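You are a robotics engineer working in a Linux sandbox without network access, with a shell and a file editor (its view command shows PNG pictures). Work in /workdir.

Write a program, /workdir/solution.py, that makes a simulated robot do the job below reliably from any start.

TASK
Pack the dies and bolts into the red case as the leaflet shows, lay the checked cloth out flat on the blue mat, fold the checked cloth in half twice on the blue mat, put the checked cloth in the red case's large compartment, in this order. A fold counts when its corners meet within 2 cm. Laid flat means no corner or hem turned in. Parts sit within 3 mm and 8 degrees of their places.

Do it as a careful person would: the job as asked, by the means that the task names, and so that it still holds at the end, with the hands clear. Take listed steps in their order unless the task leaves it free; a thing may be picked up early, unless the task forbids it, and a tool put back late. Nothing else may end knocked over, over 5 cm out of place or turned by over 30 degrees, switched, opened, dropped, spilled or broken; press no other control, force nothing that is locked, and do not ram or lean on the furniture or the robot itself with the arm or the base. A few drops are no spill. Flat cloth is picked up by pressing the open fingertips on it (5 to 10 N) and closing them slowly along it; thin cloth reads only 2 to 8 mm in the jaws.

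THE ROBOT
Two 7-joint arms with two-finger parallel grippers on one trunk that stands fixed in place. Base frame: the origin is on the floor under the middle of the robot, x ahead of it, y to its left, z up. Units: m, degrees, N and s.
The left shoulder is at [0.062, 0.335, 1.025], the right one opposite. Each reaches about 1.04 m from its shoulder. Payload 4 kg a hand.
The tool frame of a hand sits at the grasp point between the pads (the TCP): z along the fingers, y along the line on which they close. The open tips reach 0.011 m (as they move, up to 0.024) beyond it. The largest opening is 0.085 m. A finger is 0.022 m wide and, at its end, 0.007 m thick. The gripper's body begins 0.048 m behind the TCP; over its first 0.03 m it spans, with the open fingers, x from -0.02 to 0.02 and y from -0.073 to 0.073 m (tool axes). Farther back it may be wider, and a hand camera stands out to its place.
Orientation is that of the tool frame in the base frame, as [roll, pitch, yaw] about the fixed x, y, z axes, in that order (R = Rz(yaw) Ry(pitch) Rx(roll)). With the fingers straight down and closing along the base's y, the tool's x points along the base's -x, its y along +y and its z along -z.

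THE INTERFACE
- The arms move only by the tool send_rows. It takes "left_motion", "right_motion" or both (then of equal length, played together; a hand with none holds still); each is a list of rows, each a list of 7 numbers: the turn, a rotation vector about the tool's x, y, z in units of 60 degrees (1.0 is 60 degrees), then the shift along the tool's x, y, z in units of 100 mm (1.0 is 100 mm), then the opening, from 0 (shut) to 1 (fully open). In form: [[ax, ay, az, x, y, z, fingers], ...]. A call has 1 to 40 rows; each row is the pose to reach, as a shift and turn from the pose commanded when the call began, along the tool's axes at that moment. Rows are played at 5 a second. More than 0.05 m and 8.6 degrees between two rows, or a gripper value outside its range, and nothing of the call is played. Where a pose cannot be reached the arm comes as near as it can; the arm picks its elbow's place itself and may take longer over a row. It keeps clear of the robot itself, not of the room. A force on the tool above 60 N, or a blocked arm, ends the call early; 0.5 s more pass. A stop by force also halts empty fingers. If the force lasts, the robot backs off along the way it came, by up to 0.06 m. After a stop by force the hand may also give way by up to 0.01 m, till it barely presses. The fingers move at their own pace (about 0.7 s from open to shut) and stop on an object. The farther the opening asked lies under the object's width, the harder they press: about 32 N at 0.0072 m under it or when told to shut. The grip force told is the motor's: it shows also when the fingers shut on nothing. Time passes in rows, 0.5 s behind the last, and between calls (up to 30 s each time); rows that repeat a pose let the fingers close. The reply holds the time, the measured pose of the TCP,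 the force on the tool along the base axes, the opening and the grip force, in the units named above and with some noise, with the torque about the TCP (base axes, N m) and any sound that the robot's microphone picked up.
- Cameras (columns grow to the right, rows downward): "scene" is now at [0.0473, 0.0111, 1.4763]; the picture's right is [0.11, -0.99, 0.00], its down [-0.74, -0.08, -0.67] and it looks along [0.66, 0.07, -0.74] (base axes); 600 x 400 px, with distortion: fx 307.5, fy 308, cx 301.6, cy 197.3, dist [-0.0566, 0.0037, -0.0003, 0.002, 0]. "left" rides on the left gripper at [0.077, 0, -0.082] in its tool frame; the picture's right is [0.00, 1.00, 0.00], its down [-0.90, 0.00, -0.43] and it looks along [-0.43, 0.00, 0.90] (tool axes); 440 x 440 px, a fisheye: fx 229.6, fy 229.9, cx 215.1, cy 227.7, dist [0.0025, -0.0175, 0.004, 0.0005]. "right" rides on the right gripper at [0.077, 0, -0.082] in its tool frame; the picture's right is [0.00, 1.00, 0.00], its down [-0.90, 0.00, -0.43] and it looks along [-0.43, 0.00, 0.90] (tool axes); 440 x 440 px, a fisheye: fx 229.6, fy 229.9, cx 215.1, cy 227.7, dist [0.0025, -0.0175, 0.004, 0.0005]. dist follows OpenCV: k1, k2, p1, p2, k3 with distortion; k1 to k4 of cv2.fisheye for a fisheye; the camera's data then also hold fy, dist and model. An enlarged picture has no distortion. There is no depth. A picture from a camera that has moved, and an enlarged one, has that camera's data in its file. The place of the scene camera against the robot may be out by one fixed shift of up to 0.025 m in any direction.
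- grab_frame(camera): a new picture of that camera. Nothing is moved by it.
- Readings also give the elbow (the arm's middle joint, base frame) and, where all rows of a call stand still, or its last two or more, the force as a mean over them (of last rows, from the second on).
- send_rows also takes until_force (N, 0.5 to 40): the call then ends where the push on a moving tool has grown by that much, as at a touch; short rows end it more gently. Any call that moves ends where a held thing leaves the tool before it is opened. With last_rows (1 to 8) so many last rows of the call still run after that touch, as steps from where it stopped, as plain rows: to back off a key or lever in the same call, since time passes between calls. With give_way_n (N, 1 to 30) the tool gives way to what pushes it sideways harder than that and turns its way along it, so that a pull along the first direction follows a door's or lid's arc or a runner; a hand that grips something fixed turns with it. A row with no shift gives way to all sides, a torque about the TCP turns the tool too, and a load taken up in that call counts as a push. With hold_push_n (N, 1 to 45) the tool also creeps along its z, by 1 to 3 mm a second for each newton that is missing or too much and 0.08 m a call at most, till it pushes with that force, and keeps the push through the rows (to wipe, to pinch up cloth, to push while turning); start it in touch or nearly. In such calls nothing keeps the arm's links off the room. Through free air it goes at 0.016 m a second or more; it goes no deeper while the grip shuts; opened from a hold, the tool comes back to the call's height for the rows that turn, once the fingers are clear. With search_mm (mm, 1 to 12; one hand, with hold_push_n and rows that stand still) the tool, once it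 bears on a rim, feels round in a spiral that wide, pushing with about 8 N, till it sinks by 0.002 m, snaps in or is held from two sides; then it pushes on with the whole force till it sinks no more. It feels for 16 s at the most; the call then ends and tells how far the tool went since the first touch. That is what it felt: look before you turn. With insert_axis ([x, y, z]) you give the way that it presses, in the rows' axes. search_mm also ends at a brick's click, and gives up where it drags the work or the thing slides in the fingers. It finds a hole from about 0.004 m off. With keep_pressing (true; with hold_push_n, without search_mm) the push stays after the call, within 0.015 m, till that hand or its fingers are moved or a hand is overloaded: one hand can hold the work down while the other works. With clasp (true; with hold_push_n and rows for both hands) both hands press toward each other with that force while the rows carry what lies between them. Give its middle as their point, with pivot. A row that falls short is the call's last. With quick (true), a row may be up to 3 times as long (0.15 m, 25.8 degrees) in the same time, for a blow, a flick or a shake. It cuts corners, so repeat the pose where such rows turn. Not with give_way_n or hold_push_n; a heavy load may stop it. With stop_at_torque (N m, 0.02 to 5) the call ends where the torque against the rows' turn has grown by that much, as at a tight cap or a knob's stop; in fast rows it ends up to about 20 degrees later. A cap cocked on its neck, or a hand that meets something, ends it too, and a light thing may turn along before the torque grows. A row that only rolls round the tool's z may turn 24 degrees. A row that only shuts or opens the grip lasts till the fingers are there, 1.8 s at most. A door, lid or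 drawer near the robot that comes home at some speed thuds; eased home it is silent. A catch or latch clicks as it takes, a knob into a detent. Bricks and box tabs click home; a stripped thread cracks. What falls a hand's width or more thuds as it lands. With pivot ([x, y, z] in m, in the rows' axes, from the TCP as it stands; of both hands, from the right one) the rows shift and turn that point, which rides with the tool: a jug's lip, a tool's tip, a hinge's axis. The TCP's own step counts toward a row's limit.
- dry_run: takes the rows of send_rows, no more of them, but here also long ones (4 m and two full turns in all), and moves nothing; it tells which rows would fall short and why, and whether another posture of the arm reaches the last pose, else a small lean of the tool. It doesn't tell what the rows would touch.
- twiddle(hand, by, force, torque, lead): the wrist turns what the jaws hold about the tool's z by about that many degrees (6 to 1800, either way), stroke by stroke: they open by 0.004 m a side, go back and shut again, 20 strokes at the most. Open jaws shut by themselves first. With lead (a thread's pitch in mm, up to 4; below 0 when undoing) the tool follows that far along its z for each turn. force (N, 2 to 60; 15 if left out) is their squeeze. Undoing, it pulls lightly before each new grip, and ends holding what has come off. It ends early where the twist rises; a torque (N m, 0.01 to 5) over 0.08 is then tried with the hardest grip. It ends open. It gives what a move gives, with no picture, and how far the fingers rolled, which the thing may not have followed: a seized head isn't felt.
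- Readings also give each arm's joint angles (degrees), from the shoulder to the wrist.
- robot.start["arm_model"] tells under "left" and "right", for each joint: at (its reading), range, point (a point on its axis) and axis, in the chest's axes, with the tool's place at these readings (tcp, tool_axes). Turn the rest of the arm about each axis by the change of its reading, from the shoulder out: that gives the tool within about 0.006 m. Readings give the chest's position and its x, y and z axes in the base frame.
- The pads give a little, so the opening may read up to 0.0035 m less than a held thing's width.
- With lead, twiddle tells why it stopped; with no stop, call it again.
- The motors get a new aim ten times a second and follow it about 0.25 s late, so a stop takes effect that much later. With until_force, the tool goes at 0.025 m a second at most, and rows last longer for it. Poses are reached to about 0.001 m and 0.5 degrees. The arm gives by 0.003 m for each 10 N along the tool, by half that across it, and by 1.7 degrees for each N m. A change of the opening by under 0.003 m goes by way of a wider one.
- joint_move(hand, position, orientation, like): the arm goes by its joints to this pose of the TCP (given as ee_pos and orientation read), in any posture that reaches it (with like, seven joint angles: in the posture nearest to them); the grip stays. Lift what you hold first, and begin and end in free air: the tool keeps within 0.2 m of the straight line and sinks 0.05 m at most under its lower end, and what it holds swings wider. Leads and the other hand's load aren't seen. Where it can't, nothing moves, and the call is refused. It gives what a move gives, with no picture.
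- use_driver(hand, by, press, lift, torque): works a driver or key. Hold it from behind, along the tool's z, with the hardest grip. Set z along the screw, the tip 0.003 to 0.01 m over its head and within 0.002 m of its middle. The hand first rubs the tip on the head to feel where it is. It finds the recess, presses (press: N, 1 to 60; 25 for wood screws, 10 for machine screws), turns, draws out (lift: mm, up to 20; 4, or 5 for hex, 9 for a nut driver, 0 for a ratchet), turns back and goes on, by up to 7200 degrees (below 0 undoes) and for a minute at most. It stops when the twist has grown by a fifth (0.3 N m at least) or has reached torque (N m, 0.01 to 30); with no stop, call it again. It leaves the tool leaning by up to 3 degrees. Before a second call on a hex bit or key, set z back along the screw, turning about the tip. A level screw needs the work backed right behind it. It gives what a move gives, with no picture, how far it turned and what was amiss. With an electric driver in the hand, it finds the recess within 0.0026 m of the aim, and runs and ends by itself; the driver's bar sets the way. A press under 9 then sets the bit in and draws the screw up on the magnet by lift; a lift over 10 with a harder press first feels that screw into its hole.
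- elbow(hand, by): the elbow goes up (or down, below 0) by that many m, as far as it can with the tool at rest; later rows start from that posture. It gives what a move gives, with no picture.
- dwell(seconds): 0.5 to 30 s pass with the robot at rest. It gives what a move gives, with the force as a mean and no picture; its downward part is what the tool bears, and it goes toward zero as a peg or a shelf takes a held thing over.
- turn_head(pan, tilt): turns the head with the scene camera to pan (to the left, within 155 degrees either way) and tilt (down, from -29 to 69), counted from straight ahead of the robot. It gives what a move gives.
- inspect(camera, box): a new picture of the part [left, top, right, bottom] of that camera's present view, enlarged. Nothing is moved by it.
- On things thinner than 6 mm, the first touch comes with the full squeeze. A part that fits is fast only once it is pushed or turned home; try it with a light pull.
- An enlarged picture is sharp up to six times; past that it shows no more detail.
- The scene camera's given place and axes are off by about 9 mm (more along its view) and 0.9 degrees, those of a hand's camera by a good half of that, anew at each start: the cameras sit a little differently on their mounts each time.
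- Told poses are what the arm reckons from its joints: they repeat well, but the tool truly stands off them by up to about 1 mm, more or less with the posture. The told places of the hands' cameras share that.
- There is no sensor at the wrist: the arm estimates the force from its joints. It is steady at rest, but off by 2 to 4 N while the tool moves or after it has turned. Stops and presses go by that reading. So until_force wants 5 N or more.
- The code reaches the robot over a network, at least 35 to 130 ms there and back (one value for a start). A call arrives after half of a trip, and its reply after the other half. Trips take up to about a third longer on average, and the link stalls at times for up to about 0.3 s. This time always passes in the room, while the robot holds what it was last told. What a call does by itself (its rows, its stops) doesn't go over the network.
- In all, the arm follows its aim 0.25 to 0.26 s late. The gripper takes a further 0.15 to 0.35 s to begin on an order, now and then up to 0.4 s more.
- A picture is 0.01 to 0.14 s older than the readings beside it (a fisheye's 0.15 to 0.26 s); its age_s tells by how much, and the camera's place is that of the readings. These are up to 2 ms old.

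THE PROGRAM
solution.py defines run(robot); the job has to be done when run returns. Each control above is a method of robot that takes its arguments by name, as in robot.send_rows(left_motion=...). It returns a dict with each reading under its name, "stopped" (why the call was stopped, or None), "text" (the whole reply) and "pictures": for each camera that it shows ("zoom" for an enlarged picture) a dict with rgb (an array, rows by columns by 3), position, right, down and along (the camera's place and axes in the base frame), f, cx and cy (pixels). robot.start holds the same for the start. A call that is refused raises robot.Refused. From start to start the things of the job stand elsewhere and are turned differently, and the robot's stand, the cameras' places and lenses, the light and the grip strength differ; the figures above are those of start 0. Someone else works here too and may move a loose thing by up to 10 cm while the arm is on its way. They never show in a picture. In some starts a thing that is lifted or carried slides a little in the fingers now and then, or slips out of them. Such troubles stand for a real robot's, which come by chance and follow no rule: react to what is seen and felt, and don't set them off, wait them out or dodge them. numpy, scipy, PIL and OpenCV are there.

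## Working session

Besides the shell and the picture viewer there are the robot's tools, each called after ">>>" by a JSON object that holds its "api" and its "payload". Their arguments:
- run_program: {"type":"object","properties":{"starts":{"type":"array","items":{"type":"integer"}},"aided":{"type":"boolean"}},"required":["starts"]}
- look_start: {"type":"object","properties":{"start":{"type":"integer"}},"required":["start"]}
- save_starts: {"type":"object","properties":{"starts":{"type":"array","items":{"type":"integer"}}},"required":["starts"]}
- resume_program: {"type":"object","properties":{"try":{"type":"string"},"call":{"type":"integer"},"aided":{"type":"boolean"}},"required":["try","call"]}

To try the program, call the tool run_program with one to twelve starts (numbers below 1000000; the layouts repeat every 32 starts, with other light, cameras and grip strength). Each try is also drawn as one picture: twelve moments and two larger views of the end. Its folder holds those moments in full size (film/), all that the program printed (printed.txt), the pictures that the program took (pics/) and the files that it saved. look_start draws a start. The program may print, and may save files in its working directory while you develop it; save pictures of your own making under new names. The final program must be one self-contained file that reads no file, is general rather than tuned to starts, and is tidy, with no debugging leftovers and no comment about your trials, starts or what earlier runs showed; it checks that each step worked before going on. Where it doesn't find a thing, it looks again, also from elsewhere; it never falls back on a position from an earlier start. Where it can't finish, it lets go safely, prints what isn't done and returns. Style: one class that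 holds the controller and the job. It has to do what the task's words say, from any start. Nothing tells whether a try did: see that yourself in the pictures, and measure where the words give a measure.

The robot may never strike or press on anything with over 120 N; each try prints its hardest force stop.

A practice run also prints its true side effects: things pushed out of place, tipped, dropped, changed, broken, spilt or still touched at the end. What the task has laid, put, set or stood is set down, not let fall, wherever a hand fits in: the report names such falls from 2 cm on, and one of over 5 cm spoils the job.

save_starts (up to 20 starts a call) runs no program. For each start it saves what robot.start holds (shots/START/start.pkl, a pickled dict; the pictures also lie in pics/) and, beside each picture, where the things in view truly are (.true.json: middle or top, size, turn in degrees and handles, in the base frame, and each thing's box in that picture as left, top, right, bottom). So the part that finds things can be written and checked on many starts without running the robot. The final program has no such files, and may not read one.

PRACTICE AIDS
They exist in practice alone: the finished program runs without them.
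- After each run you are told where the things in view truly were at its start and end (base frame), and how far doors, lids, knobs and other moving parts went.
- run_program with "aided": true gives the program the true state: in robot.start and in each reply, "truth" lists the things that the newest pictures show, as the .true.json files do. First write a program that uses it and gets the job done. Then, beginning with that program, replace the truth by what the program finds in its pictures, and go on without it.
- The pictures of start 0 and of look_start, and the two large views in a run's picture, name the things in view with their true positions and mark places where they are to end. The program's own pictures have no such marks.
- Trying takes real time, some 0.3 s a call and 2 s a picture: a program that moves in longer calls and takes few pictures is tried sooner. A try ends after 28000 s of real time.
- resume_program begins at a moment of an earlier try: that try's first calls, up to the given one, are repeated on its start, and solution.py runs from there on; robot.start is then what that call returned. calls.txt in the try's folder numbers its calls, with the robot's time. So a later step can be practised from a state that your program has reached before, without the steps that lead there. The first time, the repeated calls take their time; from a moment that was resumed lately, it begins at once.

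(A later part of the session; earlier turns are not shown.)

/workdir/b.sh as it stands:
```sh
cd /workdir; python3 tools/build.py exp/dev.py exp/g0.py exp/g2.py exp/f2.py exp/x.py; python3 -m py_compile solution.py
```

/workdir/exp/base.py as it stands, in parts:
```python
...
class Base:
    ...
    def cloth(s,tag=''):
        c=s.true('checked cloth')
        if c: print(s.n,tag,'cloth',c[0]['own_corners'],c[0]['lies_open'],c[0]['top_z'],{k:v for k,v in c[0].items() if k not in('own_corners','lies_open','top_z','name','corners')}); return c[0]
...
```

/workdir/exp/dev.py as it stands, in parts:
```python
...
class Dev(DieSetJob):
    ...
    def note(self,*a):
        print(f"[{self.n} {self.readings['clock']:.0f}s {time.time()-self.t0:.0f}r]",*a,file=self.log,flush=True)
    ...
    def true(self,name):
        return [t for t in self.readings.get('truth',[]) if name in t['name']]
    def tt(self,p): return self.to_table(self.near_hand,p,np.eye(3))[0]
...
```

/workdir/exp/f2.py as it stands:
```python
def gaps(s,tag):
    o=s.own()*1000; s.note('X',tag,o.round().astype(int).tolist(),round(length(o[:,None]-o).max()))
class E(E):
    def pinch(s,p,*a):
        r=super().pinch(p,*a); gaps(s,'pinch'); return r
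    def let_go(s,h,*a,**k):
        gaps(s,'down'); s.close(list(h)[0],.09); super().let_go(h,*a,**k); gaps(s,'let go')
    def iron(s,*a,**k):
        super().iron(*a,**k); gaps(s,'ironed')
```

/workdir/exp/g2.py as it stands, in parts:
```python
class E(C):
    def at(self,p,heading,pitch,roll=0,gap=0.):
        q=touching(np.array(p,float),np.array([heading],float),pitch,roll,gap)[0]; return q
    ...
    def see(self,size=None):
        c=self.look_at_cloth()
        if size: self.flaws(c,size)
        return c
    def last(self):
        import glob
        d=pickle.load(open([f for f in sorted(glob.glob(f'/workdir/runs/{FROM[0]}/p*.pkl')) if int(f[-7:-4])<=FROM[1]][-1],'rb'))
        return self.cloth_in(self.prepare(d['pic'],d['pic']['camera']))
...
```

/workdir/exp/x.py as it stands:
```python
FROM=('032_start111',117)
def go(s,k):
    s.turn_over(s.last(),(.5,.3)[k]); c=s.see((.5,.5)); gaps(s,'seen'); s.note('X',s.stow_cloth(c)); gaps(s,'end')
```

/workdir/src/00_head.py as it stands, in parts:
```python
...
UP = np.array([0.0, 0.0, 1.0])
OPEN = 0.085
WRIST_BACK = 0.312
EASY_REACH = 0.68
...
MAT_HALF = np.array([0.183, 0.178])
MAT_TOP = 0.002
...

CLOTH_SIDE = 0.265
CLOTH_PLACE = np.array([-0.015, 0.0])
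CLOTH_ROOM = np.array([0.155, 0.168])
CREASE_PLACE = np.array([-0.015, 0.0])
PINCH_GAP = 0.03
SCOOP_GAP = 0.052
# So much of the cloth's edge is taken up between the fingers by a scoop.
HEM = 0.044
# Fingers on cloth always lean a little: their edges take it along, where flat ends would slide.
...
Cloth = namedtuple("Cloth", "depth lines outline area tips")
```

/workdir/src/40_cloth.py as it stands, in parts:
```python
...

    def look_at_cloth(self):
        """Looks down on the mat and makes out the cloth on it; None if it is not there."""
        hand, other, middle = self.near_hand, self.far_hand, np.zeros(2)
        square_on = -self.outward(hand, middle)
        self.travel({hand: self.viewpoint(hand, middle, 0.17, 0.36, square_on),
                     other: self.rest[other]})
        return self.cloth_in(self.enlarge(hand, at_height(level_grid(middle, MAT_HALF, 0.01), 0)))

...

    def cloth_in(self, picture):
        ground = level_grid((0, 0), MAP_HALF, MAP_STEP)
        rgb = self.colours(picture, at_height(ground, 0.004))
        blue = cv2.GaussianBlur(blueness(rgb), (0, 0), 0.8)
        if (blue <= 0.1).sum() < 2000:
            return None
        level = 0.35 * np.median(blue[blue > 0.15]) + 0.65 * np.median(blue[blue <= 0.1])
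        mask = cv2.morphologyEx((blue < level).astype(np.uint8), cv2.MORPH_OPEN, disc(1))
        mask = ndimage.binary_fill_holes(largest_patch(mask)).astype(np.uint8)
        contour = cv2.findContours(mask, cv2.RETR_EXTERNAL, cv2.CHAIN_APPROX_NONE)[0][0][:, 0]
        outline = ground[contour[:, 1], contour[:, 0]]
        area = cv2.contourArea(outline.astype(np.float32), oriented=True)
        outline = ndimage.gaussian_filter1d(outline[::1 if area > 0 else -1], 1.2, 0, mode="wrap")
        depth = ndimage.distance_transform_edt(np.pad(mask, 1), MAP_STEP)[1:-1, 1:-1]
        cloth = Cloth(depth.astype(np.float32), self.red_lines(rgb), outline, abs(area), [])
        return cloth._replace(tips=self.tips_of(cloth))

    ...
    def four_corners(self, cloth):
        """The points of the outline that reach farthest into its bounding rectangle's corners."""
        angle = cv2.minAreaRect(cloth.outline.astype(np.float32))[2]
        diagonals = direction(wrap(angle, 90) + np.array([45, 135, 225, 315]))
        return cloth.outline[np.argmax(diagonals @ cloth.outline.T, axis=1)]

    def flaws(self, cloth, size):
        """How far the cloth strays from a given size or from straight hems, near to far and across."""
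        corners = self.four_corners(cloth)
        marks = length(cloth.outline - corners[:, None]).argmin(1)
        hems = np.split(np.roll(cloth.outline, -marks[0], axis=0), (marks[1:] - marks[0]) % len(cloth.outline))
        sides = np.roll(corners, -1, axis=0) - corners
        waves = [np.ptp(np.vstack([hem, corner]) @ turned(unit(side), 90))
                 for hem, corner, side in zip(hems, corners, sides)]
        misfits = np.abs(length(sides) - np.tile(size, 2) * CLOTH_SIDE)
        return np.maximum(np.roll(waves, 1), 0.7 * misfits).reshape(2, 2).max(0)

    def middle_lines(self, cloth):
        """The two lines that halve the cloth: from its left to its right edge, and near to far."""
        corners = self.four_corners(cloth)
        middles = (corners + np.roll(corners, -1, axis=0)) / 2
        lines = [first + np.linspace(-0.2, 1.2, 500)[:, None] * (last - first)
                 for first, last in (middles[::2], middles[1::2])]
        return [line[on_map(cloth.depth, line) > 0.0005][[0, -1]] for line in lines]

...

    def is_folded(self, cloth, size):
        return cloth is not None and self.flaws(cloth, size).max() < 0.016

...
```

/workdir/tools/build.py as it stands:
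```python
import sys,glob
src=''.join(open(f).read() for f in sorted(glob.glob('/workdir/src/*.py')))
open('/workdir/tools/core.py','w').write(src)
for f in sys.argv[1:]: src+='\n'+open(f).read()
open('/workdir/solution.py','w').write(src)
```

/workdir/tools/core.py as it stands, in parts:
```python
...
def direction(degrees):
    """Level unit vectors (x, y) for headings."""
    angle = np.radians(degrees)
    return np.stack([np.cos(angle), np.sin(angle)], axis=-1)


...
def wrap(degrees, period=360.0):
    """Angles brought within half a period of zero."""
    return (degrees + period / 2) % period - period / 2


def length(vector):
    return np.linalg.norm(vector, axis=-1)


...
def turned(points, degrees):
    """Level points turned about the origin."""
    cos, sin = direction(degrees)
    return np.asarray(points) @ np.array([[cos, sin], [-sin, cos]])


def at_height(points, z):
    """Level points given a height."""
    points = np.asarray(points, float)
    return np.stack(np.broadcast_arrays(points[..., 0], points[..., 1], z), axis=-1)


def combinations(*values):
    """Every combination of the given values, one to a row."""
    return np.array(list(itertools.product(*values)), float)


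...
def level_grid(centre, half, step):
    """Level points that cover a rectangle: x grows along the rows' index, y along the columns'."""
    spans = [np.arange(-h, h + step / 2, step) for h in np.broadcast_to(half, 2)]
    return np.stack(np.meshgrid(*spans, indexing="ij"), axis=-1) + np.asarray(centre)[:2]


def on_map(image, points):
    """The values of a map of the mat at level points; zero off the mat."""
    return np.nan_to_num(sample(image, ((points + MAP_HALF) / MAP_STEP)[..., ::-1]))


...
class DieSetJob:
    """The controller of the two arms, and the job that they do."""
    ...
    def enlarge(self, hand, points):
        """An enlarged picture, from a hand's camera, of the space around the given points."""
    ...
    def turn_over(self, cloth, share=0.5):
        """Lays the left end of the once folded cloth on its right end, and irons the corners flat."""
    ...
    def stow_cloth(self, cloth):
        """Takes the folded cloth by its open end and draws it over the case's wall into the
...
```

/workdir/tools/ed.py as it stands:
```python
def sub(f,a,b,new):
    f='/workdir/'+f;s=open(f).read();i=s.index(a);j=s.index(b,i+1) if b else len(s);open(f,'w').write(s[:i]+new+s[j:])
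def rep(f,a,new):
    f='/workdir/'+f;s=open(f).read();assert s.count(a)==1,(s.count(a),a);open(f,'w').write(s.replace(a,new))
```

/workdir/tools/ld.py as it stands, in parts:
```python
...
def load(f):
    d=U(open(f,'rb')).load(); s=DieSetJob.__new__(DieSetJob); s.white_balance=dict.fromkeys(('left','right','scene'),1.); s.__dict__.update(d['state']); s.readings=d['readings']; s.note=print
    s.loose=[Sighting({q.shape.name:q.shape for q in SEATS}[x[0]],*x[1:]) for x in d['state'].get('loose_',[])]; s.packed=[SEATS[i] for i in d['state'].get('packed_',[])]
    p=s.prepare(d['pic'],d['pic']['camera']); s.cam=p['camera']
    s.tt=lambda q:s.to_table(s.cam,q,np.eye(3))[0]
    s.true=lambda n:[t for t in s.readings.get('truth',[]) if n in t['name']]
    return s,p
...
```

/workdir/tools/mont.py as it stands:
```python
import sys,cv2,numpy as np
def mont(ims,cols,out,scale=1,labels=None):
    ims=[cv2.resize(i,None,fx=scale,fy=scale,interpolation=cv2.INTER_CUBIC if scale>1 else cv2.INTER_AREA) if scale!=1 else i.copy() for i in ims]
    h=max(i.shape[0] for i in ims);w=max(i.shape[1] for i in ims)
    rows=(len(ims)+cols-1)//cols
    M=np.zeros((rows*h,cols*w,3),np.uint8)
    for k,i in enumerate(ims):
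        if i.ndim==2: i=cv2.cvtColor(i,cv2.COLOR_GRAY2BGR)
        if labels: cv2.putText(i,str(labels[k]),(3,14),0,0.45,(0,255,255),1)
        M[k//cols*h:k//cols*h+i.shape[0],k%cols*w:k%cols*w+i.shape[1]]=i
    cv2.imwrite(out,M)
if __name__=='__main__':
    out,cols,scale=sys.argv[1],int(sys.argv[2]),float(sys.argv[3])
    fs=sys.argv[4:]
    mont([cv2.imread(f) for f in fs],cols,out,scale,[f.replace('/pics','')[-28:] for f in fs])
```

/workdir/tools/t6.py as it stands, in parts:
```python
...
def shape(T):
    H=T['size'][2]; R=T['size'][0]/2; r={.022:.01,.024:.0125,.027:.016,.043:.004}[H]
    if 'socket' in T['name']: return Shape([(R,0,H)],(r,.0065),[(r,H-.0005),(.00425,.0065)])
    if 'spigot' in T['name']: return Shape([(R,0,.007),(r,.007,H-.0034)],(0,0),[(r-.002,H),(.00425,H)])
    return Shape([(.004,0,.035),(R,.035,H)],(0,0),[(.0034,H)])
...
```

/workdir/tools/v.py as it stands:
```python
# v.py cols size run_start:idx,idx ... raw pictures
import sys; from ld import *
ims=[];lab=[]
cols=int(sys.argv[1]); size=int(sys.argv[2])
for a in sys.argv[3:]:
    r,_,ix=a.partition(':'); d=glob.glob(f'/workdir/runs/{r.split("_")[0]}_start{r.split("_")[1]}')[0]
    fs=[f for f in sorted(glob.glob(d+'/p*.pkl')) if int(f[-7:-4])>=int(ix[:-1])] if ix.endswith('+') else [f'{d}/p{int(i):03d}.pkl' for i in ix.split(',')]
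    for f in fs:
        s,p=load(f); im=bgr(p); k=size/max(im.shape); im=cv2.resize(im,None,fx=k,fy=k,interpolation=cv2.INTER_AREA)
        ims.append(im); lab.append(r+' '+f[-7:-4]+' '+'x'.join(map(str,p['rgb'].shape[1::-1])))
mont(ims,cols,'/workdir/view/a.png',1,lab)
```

View /workdir/view/a.png

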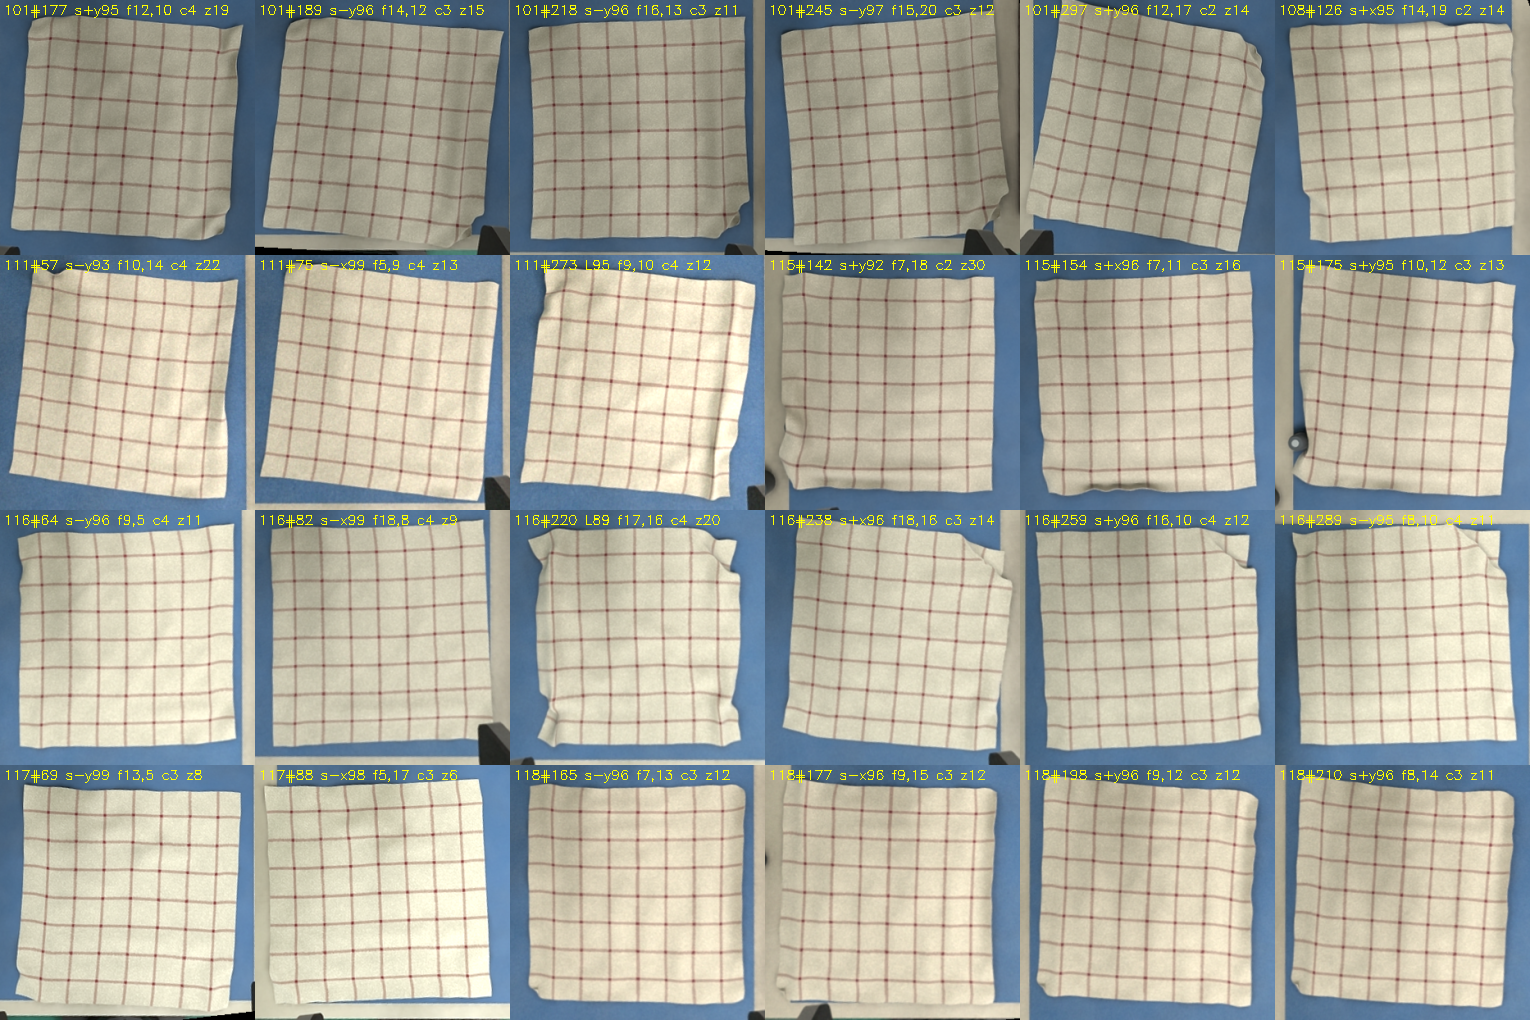

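```bash
cd /workdir && sed -i 's/^HEM = 0.044/HEM = 0.04/' src/00_head.py && sed -i 's/(.5,.3)/(.6,.72)/' exp/x.py && echo 0 > K && sh b.sh
```

```text
(no output)
```

>>> {"api": "resume_program", "payload": {"try": "032_start111", "call": 117, "aided": true}}

```text
start 111: the program ran to its end; ended at 388 s after 20 calls; force stops 0; side effects: none; picture: runs/047_start111/film.png
truly, at the start (base frame, m): small socket die middle [0.695, 0.282, 0.751], turned 53.0 degrees; small spigot die middle [0.623, 0.409, 0.751], turned 45.0 degrees; medium socket die middle [0.623, 0.114, 0.754], turned -98.0 degrees; medium spigot die middle [0.63, 0.221, 0.754], turned -8.0 degrees; large socket die middle [0.521, 0.417, 0.753], turned -86.0 degrees; large spigot die middle [0.756, 0.428, 0.753], turned 34.0 degrees; die bolt middle [0.659, 0.454, 0.761], turned -129.0 degrees; die bolt middle [0.614, 0.357, 0.761], turned -71.0 degrees; checked cloth middle [0.842, 0.368, 0.756], its own corners [[0.801, 0.444, 0.743], [0.867, 0.427, 0.742], [0.807, 0.256, 0.741], [0.779, 0.409, 0.741]], 25% lying open; blue mat top [0.697, 0.06, 0.742], turned -90.0 degrees; red case's large compartment top [0.629, -0.245, 0.744], turned -90.0 degrees
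truly, at the end (base frame, m): small socket die middle [0.695, 0.282, 0.751], turned 53.0 degrees; small spigot die middle [0.623, 0.409, 0.751], turned 45.0 degrees; medium socket die middle [0.519, 0.322, 0.752], turned -102.0 degrees; medium spigot die middle [0.632, 0.23, 0.754], turned -14.0 degrees; large socket die middle [0.521, 0.417, 0.753], turned -86.0 degrees; large spigot die middle [0.756, 0.428, 0.753], turned 34.0 degrees; die bolt middle [0.659, 0.454, 0.761], turned -129.0 degrees; die bolt middle [0.614, 0.357, 0.761], turned -71.0 degrees; checked cloth middle [0.624, -0.239, 0.748], its own corners [[0.566, -0.297, 0.745], [0.567, -0.309, 0.748], [0.573, -0.315, 0.745], [0.565, -0.297, 0.745]], 26% lying open; blue mat top [0.697, 0.06, 0.742], turned -90.0 degrees; red case's large compartment top [0.629, -0.245, 0.744], turned -90.0 degrees; red die case middle [0.692, -0.245, 0.752], turned -90.0 degrees
[3 356s 16r] X pinch [[-131,-135,5],[-115,114,12],[-107,110,29],[-129,-130,5]] 250
[4 359s 32r] X down [[-131,-135,5],[-115,-72,36],[-110,-77,40],[-128,-131,5]] 72
[6 362s 43r] X let go [[-131,-135,3],[-130,-124,15],[-124,-136,16],[-129,-132,4]] 16
[10 370s 65r] X ironed [[-131,-135,3],[-132,-127,10],[-126,-139,11],[-129,-132,4]] 13
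[12 372s 68r] X seen [[-131,-135,3],[-132,-127,10],[-126,-139,11],[-129,-132,4]] 13
[15 380s 92r] X pinch [[-120,-118,3],[-126,-84,57],[-119,-85,59],[-122,-114,7]] 65
[16 383s 108r] X down [[-125,-362,5],[-127,-332,50],[-116,-332,56],[-125,-361,5]] 60
[18 386s 123r] X let go [[-130,-357,5],[-129,-369,8],[-123,-375,5],[-131,-357,5]] 20
[20 388s 128r] X True
[20 388s 128r] X end [[-130,-357,5],[-129,-369,8],[-123,-375,5],[-131,-357,5]] 20
```

>>> {"api": "resume_program", "payload": {"try": "032_start111", "call": 117, "aided": true}}

```text
start 111: the program ran to its end; ended at 388 s after 20 calls; force stops 0; side effects: none; picture: runs/048_start111/film.png
truly, at the start (base frame, m): small socket die middle [0.695, 0.282, 0.751], turned 53.0 degrees; small spigot die middle [0.623, 0.409, 0.751], turned 45.0 degrees; medium socket die middle [0.623, 0.114, 0.754], turned -98.0 degrees; medium spigot die middle [0.63, 0.221, 0.754], turned -8.0 degrees; large socket die middle [0.521, 0.417, 0.753], turned -86.0 degrees; large spigot die middle [0.756, 0.428, 0.753], turned 34.0 degrees; die bolt middle [0.659, 0.454, 0.761], turned -129.0 degrees; die bolt middle [0.614, 0.357, 0.761], turned -71.0 degrees; checked cloth middle [0.842, 0.368, 0.756], its own corners [[0.801, 0.444, 0.743], [0.867, 0.427, 0.742], [0.807, 0.256, 0.741], [0.779, 0.409, 0.741]], 25% lying open; blue mat top [0.697, 0.06, 0.742], turned -90.0 degrees; red case's large compartment top [0.629, -0.245, 0.744], turned -90.0 degrees
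truly, at the end (base frame, m): small socket die middle [0.695, 0.282, 0.751], turned 53.0 degrees; small spigot die middle [0.623, 0.409, 0.751], turned 45.0 degrees; medium socket die middle [0.519, 0.322, 0.752], turned -102.0 degrees; medium spigot die middle [0.632, 0.23, 0.754], turned -14.0 degrees; large socket die middle [0.521, 0.417, 0.753], turned -86.0 degrees; large spigot die middle [0.756, 0.428, 0.753], turned 34.0 degrees; die bolt middle [0.659, 0.454, 0.761], turned -129.0 degrees; die bolt middle [0.614, 0.357, 0.761], turned -71.0 degrees; checked cloth middle [0.627, -0.239, 0.748], its own corners [[0.57, -0.297, 0.745], [0.565, -0.304, 0.755], [0.579, -0.313, 0.745], [0.569, -0.298, 0.745]], 26% lying open; blue mat top [0.697, 0.06, 0.742], turned -90.0 degrees; red case's large compartment top [0.629, -0.245, 0.744], turned -90.0 degrees; red die case middle [0.692, -0.245, 0.752], turned -90.0 degrees
[3 356s 17r] X pinch [[-131,-135,5],[-123,96,15],[-113,82,39],[-129,-130,5]] 231
[4 359s 29r] X down [[-131,-135,5],[-122,-82,21],[-113,-102,40],[-129,-131,5]] 56
[6 362s 38r] X let go [[-131,-135,3],[-125,-116,19],[-120,-139,7],[-129,-132,4]] 26
[10 369s 53r] X ironed [[-131,-135,3],[-137,-125,13],[-122,-139,6],[-129,-132,4]] 22
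[12 372s 57r] X seen [[-131,-135,3],[-137,-125,13],[-122,-139,6],[-129,-132,4]] 22
[15 380s 77r] X pinch [[-118,-119,3],[-132,-104,46],[-116,-109,49],[-119,-115,4]] 48
[16 383s 90r] X down [[-119,-363,5],[-126,-351,45],[-110,-354,51],[-118,-362,6]] 48
[18 386s 102r] X let go [[-126,-357,5],[-131,-364,15],[-117,-373,5],[-127,-358,5]] 19
[20 388s 106r] X True
[20 388s 106r] X end [[-126,-357,5],[-131,-364,15],[-117,-373,5],[-127,-358,5]] 19
```

```bash
cd /workdir/tools && python3 v.py 4 330 047_111:0+ 048_111:0+
```

```text
(no output)
```

View /workdir/view/a.png

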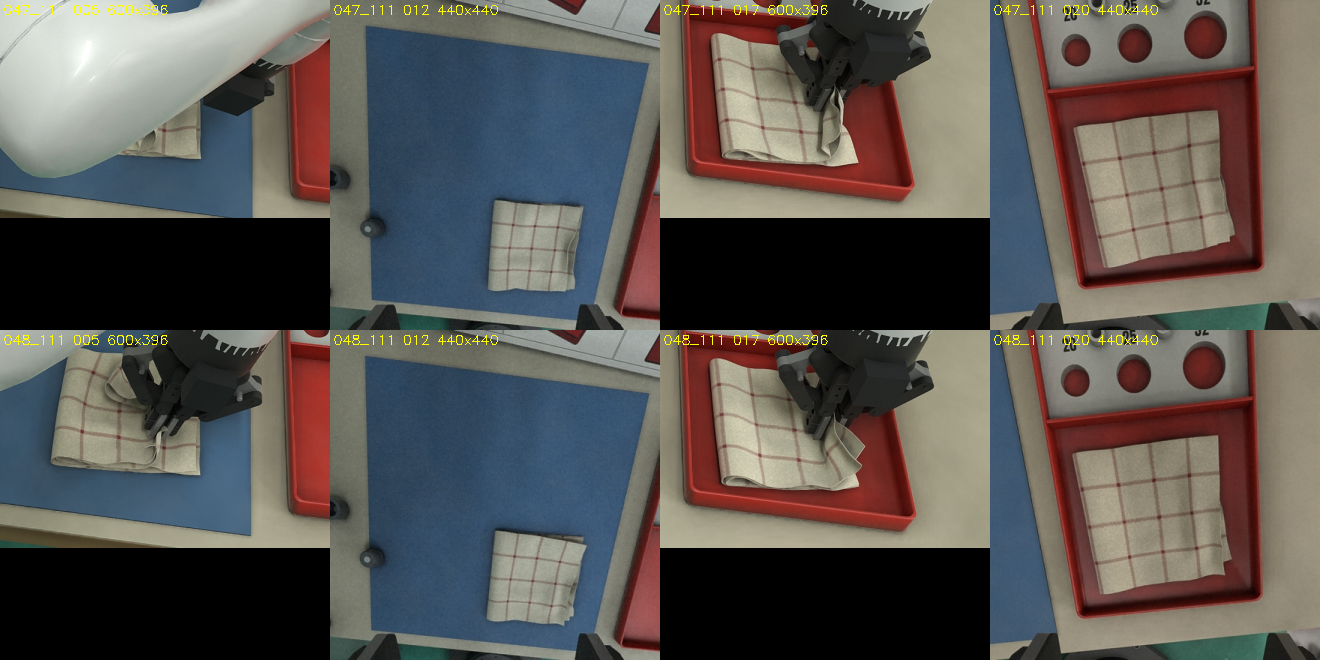

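```bash
cd /workdir && sed -i 's/^HEM = 0.04$/HEM = 0.042/' src/00_head.py && cat > exp/x.py <<'E'
FROM=('032_start111',117)
def go(s,k):
    global SCOOP_GAP
    s.turn_over(s.last(),.58); c=s.see((.5,.5)); mv=s.move
    if k==0: s.move=lambda *a,**o:mv(*a,**(o and dict(hold_push_n=16)))
    if k==1: SCOOP_GAP=.07
    s.note('X',s.stow_cloth(c))
E
sed -i "s/gaps(s,'down'); s.close(list(h)\[0\],.09); //" exp/f2.py; echo 0 > K && sh b.sh
```

```text
(no output)
```

>>> {"api": "resume_program", "payload": {"try": "032_start111", "call": 117, "aided": true}}

```text
start 111: the program ran to its end; ended at 390 s after 18 calls; force stops 0; side effects: none; picture: runs/049_start111/film.png
truly, at the start (base frame, m): small socket die middle [0.695, 0.282, 0.751], turned 53.0 degrees; small spigot die middle [0.623, 0.409, 0.751], turned 45.0 degrees; medium socket die middle [0.623, 0.114, 0.754], turned -98.0 degrees; medium spigot die middle [0.63, 0.221, 0.754], turned -8.0 degrees; large socket die middle [0.521, 0.417, 0.753], turned -86.0 degrees; large spigot die middle [0.756, 0.428, 0.753], turned 34.0 degrees; die bolt middle [0.659, 0.454, 0.761], turned -129.0 degrees; die bolt middle [0.614, 0.357, 0.761], turned -71.0 degrees; checked cloth middle [0.842, 0.368, 0.756], its own corners [[0.801, 0.444, 0.743], [0.867, 0.427, 0.742], [0.807, 0.256, 0.741], [0.779, 0.409, 0.741]], 25% lying open; blue mat top [0.697, 0.06, 0.742], turned -90.0 degrees; red case's large compartment top [0.629, -0.245, 0.744], turned -90.0 degrees
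truly, at the end (base frame, m): small socket die middle [0.695, 0.282, 0.751], turned 53.0 degrees; small spigot die middle [0.623, 0.409, 0.751], turned 45.0 degrees; medium socket die middle [0.519, 0.322, 0.752], turned -102.0 degrees; medium spigot die middle [0.632, 0.23, 0.754], turned -14.0 degrees; large socket die middle [0.521, 0.417, 0.753], turned -86.0 degrees; large spigot die middle [0.756, 0.428, 0.753], turned 34.0 degrees; die bolt middle [0.659, 0.454, 0.761], turned -129.0 degrees; die bolt middle [0.614, 0.357, 0.761], turned -71.0 degrees; checked cloth middle [0.621, -0.237, 0.749], its own corners [[0.568, -0.305, 0.745], [0.565, -0.303, 0.754], [0.569, -0.303, 0.75], [0.571, -0.305, 0.745]], 25% lying open; blue mat top [0.697, 0.06, 0.742], turned -90.0 degrees; red case's large compartment top [0.629, -0.245, 0.744], turned -90.0 degrees; red die case middle [0.692, -0.245, 0.752], turned -90.0 degrees
EXC gs={k:v for k,v in self.readings.items() if k!='pictures'}),open(f'p{self.n:03d}.pkl','wb'))
    ~~~~~~~~~~~^^^^^^^^^^^^^^^^^^^^^^^^^^^^^^^^^^^^^^^^^^^^^^^^^^^^^^^^^^^^^^^^^^^^^^^^^^^^^^^^^^^^^^^^^^^^^^^^^^^^^^^^^^^^^^^^^^^^^^^^^^^^^^^^^
AttributeError: Can't get local object 'go.<locals>.<lambda>'

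[3 356s 18r] X pinch [[-131,-135,5],[-120,110,13],[-122,95,34],[-129,-131,5]] 245
[5 362s 45r] X let go [[-131,-136,3],[-130,-121,17],[-125,-126,14],[-128,-132,4]] 21
[9 370s 65r] X ironed [[-131,-136,3],[-131,-123,13],[-126,-127,11],[-129,-132,4]] 16
[14 381s 91r] X pinch [[-117,-120,3],[-122,-117,34],[-116,-119,29],[-113,-120,7]] 32
[16 387s 122r] X let go [[-128,-365,5],[-131,-363,14],[-127,-363,10],[-125,-365,5]] 11
```

>>> {"api": "resume_program", "payload": {"try": "032_start111", "call": 117, "aided": true}}

```text
start 111: the program ran to its end; ended at 389 s after 18 calls; force stops 0; side effects: none; picture: runs/050_start111/film.png
truly, at the start (base frame, m): small socket die middle [0.695, 0.282, 0.751], turned 53.0 degrees; small spigot die middle [0.623, 0.409, 0.751], turned 45.0 degrees; medium socket die middle [0.623, 0.114, 0.754], turned -98.0 degrees; medium spigot die middle [0.63, 0.221, 0.754], turned -8.0 degrees; large socket die middle [0.521, 0.417, 0.753], turned -86.0 degrees; large spigot die middle [0.756, 0.428, 0.753], turned 34.0 degrees; die bolt middle [0.659, 0.454, 0.761], turned -129.0 degrees; die bolt middle [0.614, 0.357, 0.761], turned -71.0 degrees; checked cloth middle [0.842, 0.368, 0.756], its own corners [[0.801, 0.444, 0.743], [0.867, 0.427, 0.742], [0.807, 0.256, 0.741], [0.779, 0.409, 0.741]], 25% lying open; blue mat top [0.697, 0.06, 0.742], turned -90.0 degrees; red case's large compartment top [0.629, -0.245, 0.744], turned -90.0 degrees
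truly, at the end (base frame, m): small socket die middle [0.695, 0.282, 0.751], turned 53.0 degrees; small spigot die middle [0.623, 0.409, 0.751], turned 45.0 degrees; medium socket die middle [0.519, 0.322, 0.752], turned -102.0 degrees; medium spigot die middle [0.632, 0.23, 0.754], turned -14.0 degrees; large socket die middle [0.521, 0.417, 0.753], turned -86.0 degrees; large spigot die middle [0.756, 0.428, 0.753], turned 34.0 degrees; die bolt middle [0.659, 0.454, 0.761], turned -129.0 degrees; die bolt middle [0.614, 0.357, 0.761], turned -71.0 degrees; checked cloth middle [0.62, -0.248, 0.751], its own corners [[0.569, -0.312, 0.745], [0.585, -0.313, 0.749], [0.58, -0.323, 0.745], [0.574, -0.311, 0.745]], 23% lying open; blue mat top [0.697, 0.06, 0.742], turned -90.0 degrees; red case's large compartment top [0.629, -0.245, 0.744], turned -90.0 degrees; red die case middle [0.692, -0.245, 0.752], turned -90.0 degrees
[3 356s 16r] X pinch [[-131,-135,5],[-108,111,21],[-103,106,39],[-129,-130,5]] 248
[5 362s 38r] X let go [[-131,-135,3],[-127,-132,19],[-119,-144,10],[-129,-132,4]] 17
[9 370s 59r] X ironed [[-131,-135,3],[-129,-135,7],[-120,-145,7],[-129,-132,4]] 16
[14 380s 82r] X pinch [[-120,-112,3],[-105,-79,60],[-112,-111,26],[-116,-101,32]] 68
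[16 387s 106r] X let go [[-127,-372,5],[-111,-373,9],[-116,-383,5],[-122,-371,5]] 17
[18 389s 109r] X True
```

```bash
cd /workdir/tools && python3 - <<'E'
from ed import *
f='src/40_cloth.py'
rep(f,'''    def look_at_cloth(self):''','''    def look_at_cloth(self, layers=1):''')
rep(f,'''        return self.cloth_in(self.enlarge(hand, at_height(level_grid(middle, MAT_HALF, 0.01), 0)))''','''        picture = self.enlarge(hand, at_height(level_grid(middle, MAT_HALF, 0.01), 0))
        return self.cloth_in(picture, layers)''')
rep(f,'''    def cloth_in(self, picture):''','''    def cloth_in(self, picture, layers=1):''')
rep(f,'''at_height(ground, 0.004))''','''at_height(ground, MAT_TOP + layers * LAYER))''')
rep('src/00_head.py','CLOTH_SIDE = 0.265\n','CLOTH_SIDE = 0.265\nLAYER = 0.002\n# How far the first red lines run from a hem.\nLINES = np.array([0.029, 0.0635, 0.098])\n')
rep(f,'''    def is_folded(self''','''    def top_corner(self, lines, near):
        """Where the red lines put the top layer's free corner, near right on the folded cloth, and
        how well the stretches of line about it show; `lines` tells their strength at points."""
        along = np.linspace(0.008, 0.098, 30)
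        model = np.vstack([combinations(LINES, along), combinations(LINES, along)[:, ::-1]])
        places = level_grid(near, 0.024, 0.001).reshape(-1, 1, 2)
        models = np.array([turned(model, angle) for angle in range(-14, 15, 2)])[:, None] + places
        scores = lines(models)
        best = np.unravel_index(np.argmax(scores.mean(-1)), scores.shape[:2])
        stretches = np.max([lines(models[best] + off) for off in level_grid((0, 0), 0.003, 0.0015).reshape(-1, 2)], axis=0)
        return places[best[1], 0], stretches.reshape(18, -1).mean(1) / np.median(stretches)

    def is_folded(self''')
E
cd ..; python3 tools/build.py; cd tools; cat > tc.py <<'E'
import sys; from ld import *
ims=[];lab=[]
for r in sys.argv[1:]:
  for d in sorted(glob.glob(f'/workdir/runs/{r}_*')):
    for l in open(d+'/log.txt'):
        if '] CLOTH' in l and 'CLOTH 0 ' not in l:
            n=int(l.split()[0][1:]); s,p=load(f'{d}/p{n:03d}.pkl'); o=np.array([s.tt(q) for q in s.true('checked cloth')[0]['own_corners']]); c=s.cloth_in(p,4)
            old=o[0,:2]; L=cv2.GaussianBlur(c.lines,(0,0),1.5); q,st=s.top_corner(lambda P:on_map(L,P),old)
            print(r,((q-old)*1000).round(),((o[1,:2]-old)*1000).round(),((s.four_corners(c)[2]-old)*1000).round(),np.sort(st)[:4].round(2))
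            g=level_grid((-.066,-.066),.08,.001); ims+=[top(s,p,(-.066,-.066),.08,.001,.01),cv2.cvtColor((on_map(c.lines,g)*4000).clip(0,255).astype(np.uint8)[::-1,::-1],8)]; lab+=[r,'']
mont(ims,8,'/workdir/view/a.png',1,lab)
E
python3 tc.py 042 045 046 047 048 049 050
```

```text
042 [ 12. -12.] [-28. 159.] [ 13. -10.] [0.22 0.26 0.41 0.62]
045 [-2. 10.] [-0. 14.] [3. 4.] [0.73 1.32 1.34 1.38]
046 [ 7. -2.] [ 51. 104.] [3. 4.] [0.26 0.3  0.97 1.17]
047 [0. 4.] [-1.  8.] [ 5. -4.] [1.27 1.38 1.43 1.47]
048 [-6.  4.] [-6. 10.] [-6. 10.] [1.23 1.41 1.44 1.48]
049 [-1. 10.] [-0. 13.] [4. 4.] [1.42 1.49 1.51 1.54]
050 [-2. -1.] [2. 0.] [12. -7.] [0.75 1.19 1.46 1.5 ]
```

View /workdir/view/a.png

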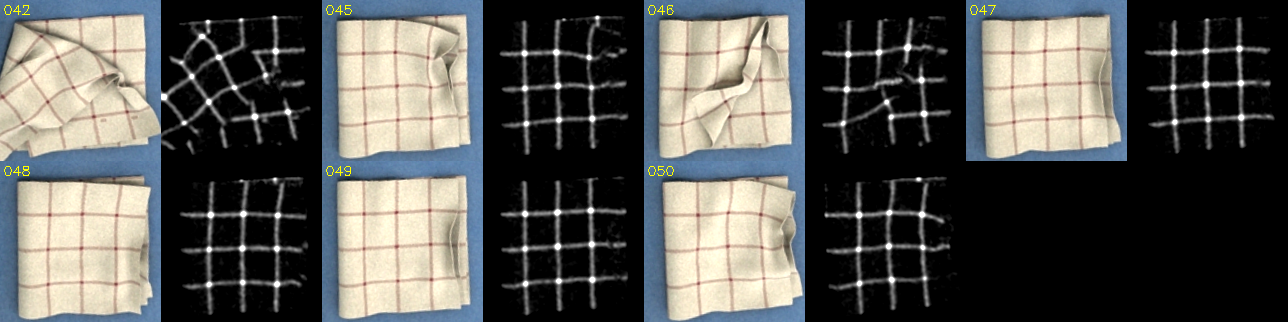

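```bash
cd /workdir/tools && python3 - <<'E'
from ed import *
f='src/40_cloth.py'
sub(f,'    def flaws','    def middle_lines','''    def flaws(self, cloth, size):
        """The steps from the rim of the best fitting rectangle, of a given size, to the outline."""
        half = np.multiply(size, CLOTH_SIDE / 2)
        start = [*cloth.outline.mean(0), wrap(cv2.minAreaRect(cloth.outline.astype(np.float32))[2], 90)]
        place = least_squares(lambda at: (np.abs(turned(cloth.outline - at[:2], -at[2])) - half).max(1),
                              start, x_scale=(1, 1, 400)).x
        corners = turned(half * CORNERS, place[2]) + place[:2]
        rim = np.linspace(corners, np.roll(corners, 1, axis=0), 100).reshape(-1, 2)
        steps = cloth.outline - rim[:, None]
        return np.vstack([steps[np.arange(len(rim)), length(steps).argmin(1)],
                          steps[length(steps).argmin(0), np.arange(len(cloth.outline))]])

    def has_shape(self, cloth, size, limit):
        return cloth is not None and length(self.flaws(cloth, size)).max() < limit

''')
rep('src/00_head.py','OPEN = 0.085\n','# A rectangle\'s corners: far left, near left, near right, far right.\nCORNERS = np.array([(1, 1), (-1, 1), (-1, -1), (1, -1)])\nOPEN = 0.085\n')
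rep(f,'''        diagonals = direction(wrap(angle, 90) + np.array([45, 135, 225, 315]))
        return cloth.outline[np.argmax(diagonals @ cloth.outline.T, axis=1)]''','''        return cloth.outline[np.argmax(turned(CORNERS, wrap(angle, 90)) @ cloth.outline.T, axis=1)]''')
E
cd ..; grep -n "CORNERS" src/[23]*.py | head -3; python3 tools/build.py; cd tools; python3 - <<'E'
from ld import *
D=pickle.load(open('/tmp/sp032.pkl','rb')); last=None; s=DieSetJob.__new__(DieSetJob)
for d in D:
    c=Cloth(*d['c']); d['g']=length(s.flaws(c,(1,1))).max()*1000; d['a']=c.area/CLOTH_SIDE**2*100
    if d['a']<91: continue
    if d['st']!=last: print('\n',d['st'],end=': '); last=d['st']
    print(f"{d['act'][0]}{d['a']:.0f}/{d['g']:.0f}",end=' ')
S=sorted([d for d in D if 11<d['g']<19 and d['a']>92],key=lambda d:d['g']); print(len(S)); S=[S[i] for i in np.linspace(0,len(S)-1,21).astype(int)]
mont([d['im'] for d in S],7,'/workdir/view/a.png',.7,[f"{d['st']}#{d['n']} {d['a']:.0f}% {d['g']:.1f} z{d['top']*1000:.0f}" for d in S])
E
```

```text
 101: s91/24 s95/16 s95/21 s93/22 L92/24 s95/21 s97/21 s96/20 L91/25 s95/20 s97/20 s93/27 s92/38 s95/28 s94/33 s95/29 
 108: s92/29 s91/32 s93/27 s92/22 s93/16 s96/15 s97/10 s97/22 L93/18 s98/7 s98/7 s99/4 
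 111: s93/12 s97/9 s97/8 s98/8 s98/17 L92/25 s98/7 s97/10 s97/9 L95/13 s96/8 
 115: s94/20 L92/22 s96/11 s96/12 s95/13 s94/15 s97/10 s97/5 
 116: L93/22 s95/12 s96/10 s97/13 s98/6 s97/14 L94/15 s97/5 s98/7 s94/19 s95/18 s92/26 s94/15 s96/15 s95/21 L93/21 s95/15 L94/24 s94/17 
 117: s94/16 s93/13 s97/10 s97/9 s93/12 L92/25 s97/9 s98/8 s98/6 s97/7 s97/7 s98/8 
 118: s92/21 s97/17 s94/17 L91/29 s95/17 s96/15 s97/15 s96/16 L92/24 s95/16 s97/16 s97/11 s98/13 s97/14 s96/10 s96/14 s96/15 L91/27 s97/11 s97/14 
 120: s93/12 s97/7 s97/10 s97/12 L92/19 s96/11 s97/7 s97/9 
 121: s92/35 L93/21 s96/14 s96/13 s98/11 s99/5 L92/28 s92/24 s95/18 s95/18 s95/9 s98/11 s98/7 44
```

View /workdir/view/a.png

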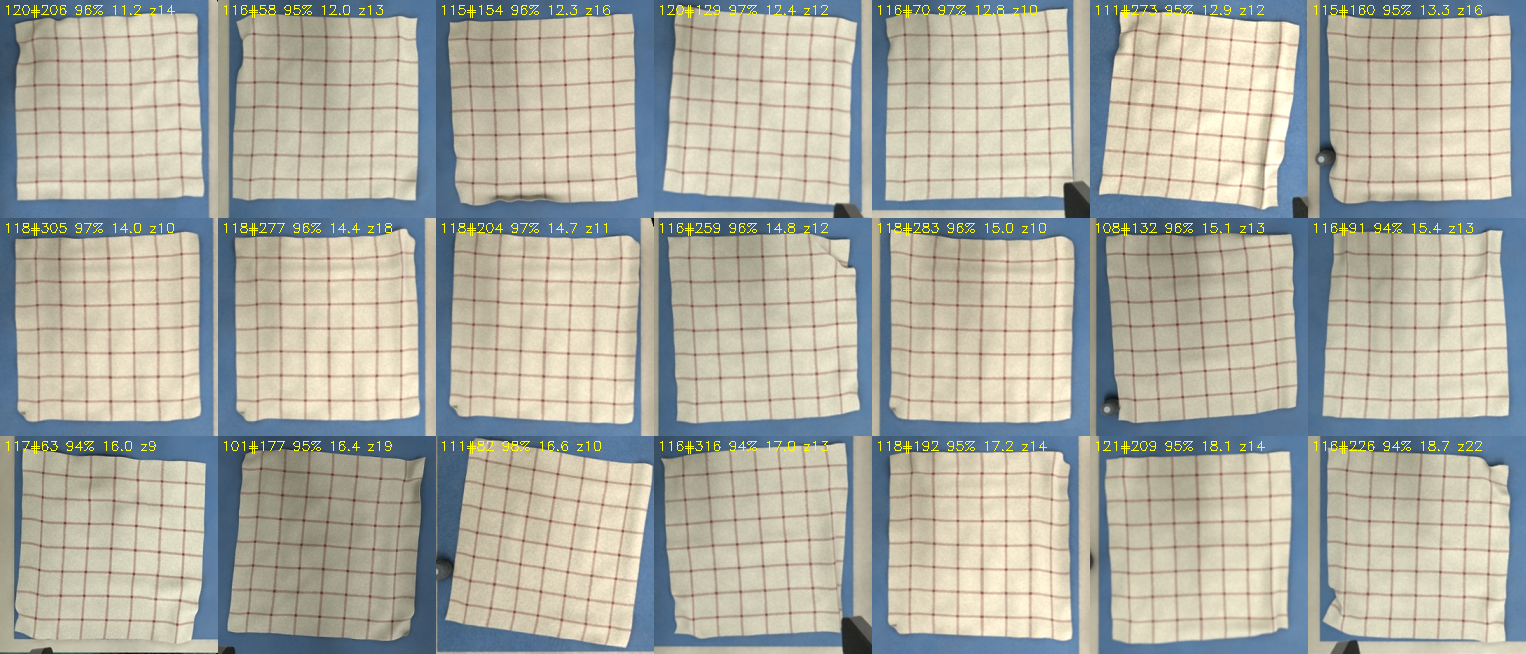

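```bash
cd /workdir/tools; python3 - <<'E'
from ld import *
D=pickle.load(open('/tmp/sp032.pkl','rb')); last=None; s=DieSetJob.__new__(DieSetJob); R=[]
for d in D:
    c=Cloth(*d['c']); d['g']=length(s.flaws(c,(1,1))).max()*1000; d['a']=c.area/CLOTH_SIDE**2*100
    if d['g']>21 or d['own'] is None: continue
    o=d['own']; r=187.4-length(o[:,:2]-c.outline.mean(0))*1000; i=np.argmax(r); R.append((d['g'],r[i],o[i,2]*1000-3,d['st'],sum(t[3] for t in c.tips)))
print(' '.join('%.0f:%.0f,z%.0f,c%d%s'%(g,r,z,c,'*'*(st==118)) for g,r,z,st,c in sorted(R)))
d=[d for d in D if d['st']==118 and d['n'] in(204,277,305)]
mont([cv2.resize(x,None,fx=3,fy=3,interpolation=2) for q in d for x in (q['im'][-75:,:75],q['im'][:75,-75:])],6,'/workdir/view/a.png',1,['']*6)
E
```

```text
4:6,z0,c4 5:3,z0,c4 5:6,z4,c4 5:5,z3,c4 6:4,z4,c4 6:4,z0,c4 7:6,z0,c4 7:5,z3,c4 7:4,z5,c4 7:5,z9,c4 7:5,z0,c4 7:5,z0,c4 7:4,z5,c4 7:6,z9,c4 7:8,z11,c4 8:5,z5,c4 8:5,z0,c4 8:8,z7,c4 8:4,z0,c4 8:5,z0,c4 9:6,z4,c4 9:5,z0,c4 9:16,z0,c4 9:11,z3,c4 9:6,z0,c4 9:5,z0,c4 10:8,z11,c4 10:24,z0,c3 10:8,z3,c4 10:10,z3,c5 10:6,z0,c4 10:6,z3,c4 10:15,z9,c4* 11:10,z0,c4 11:8,z3,c4 11:6,z0,c4 11:17,z9,c3* 11:8,z4,c4 11:17,z9,c3* 12:8,z8,c4 12:18,z21,c4 12:8,z3,c3 12:15,z20,c4 12:6,z1,c4 12:6,z0,c3 13:8,z5,c4 13:10,z0,c4 13:11,z5,c4 13:6,z7,c3 13:13,z1,c5 13:18,z9,c3* 14:13,z8,c3* 14:19,z8,c3* 14:17,z9,c3* 14:11,z0,c4 14:18,z9,c2* 14:7,z5,c4 15:18,z8,c3* 15:11,z-0,c3 15:15,z9,c4 15:32,z-0,c2 15:14,z3,c3 15:19,z9,c3* 15:15,z6,c4 15:17,z3,c3 15:20,z8,c3* 15:8,z0,c4 16:20,z9,c3* 16:22,z2,c2 16:10,z0,c4 16:21,z8,c3* 16:20,z9,c4 16:22,z8,c3* 17:12,z5,c6 17:21,z8,c3* 17:22,z0,c4 17:21,z8,c3* 17:25,z0,c2* 17:24,z9,c3 18:28,z4,c4 18:23,z0,c4 18:51,z0,c4 18:24,z0,c4 18:26,z0,c3 18:13,z10,c4 19:21,z21,c4 19:14,z0,c4 19:13,z0,c3 19:20,z0,c3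 20:35,z10,c4 20:24,z-0,c3 20:37,z1,c4 20:24,z9,c3 20:35,z8,c4 20:42,z1,c5 20:24,z9,c3 20:23,z10,c4 21:25,z9,c3 21:16,z2,c4 21:23,z10,c4 21:10,z0,c4
```

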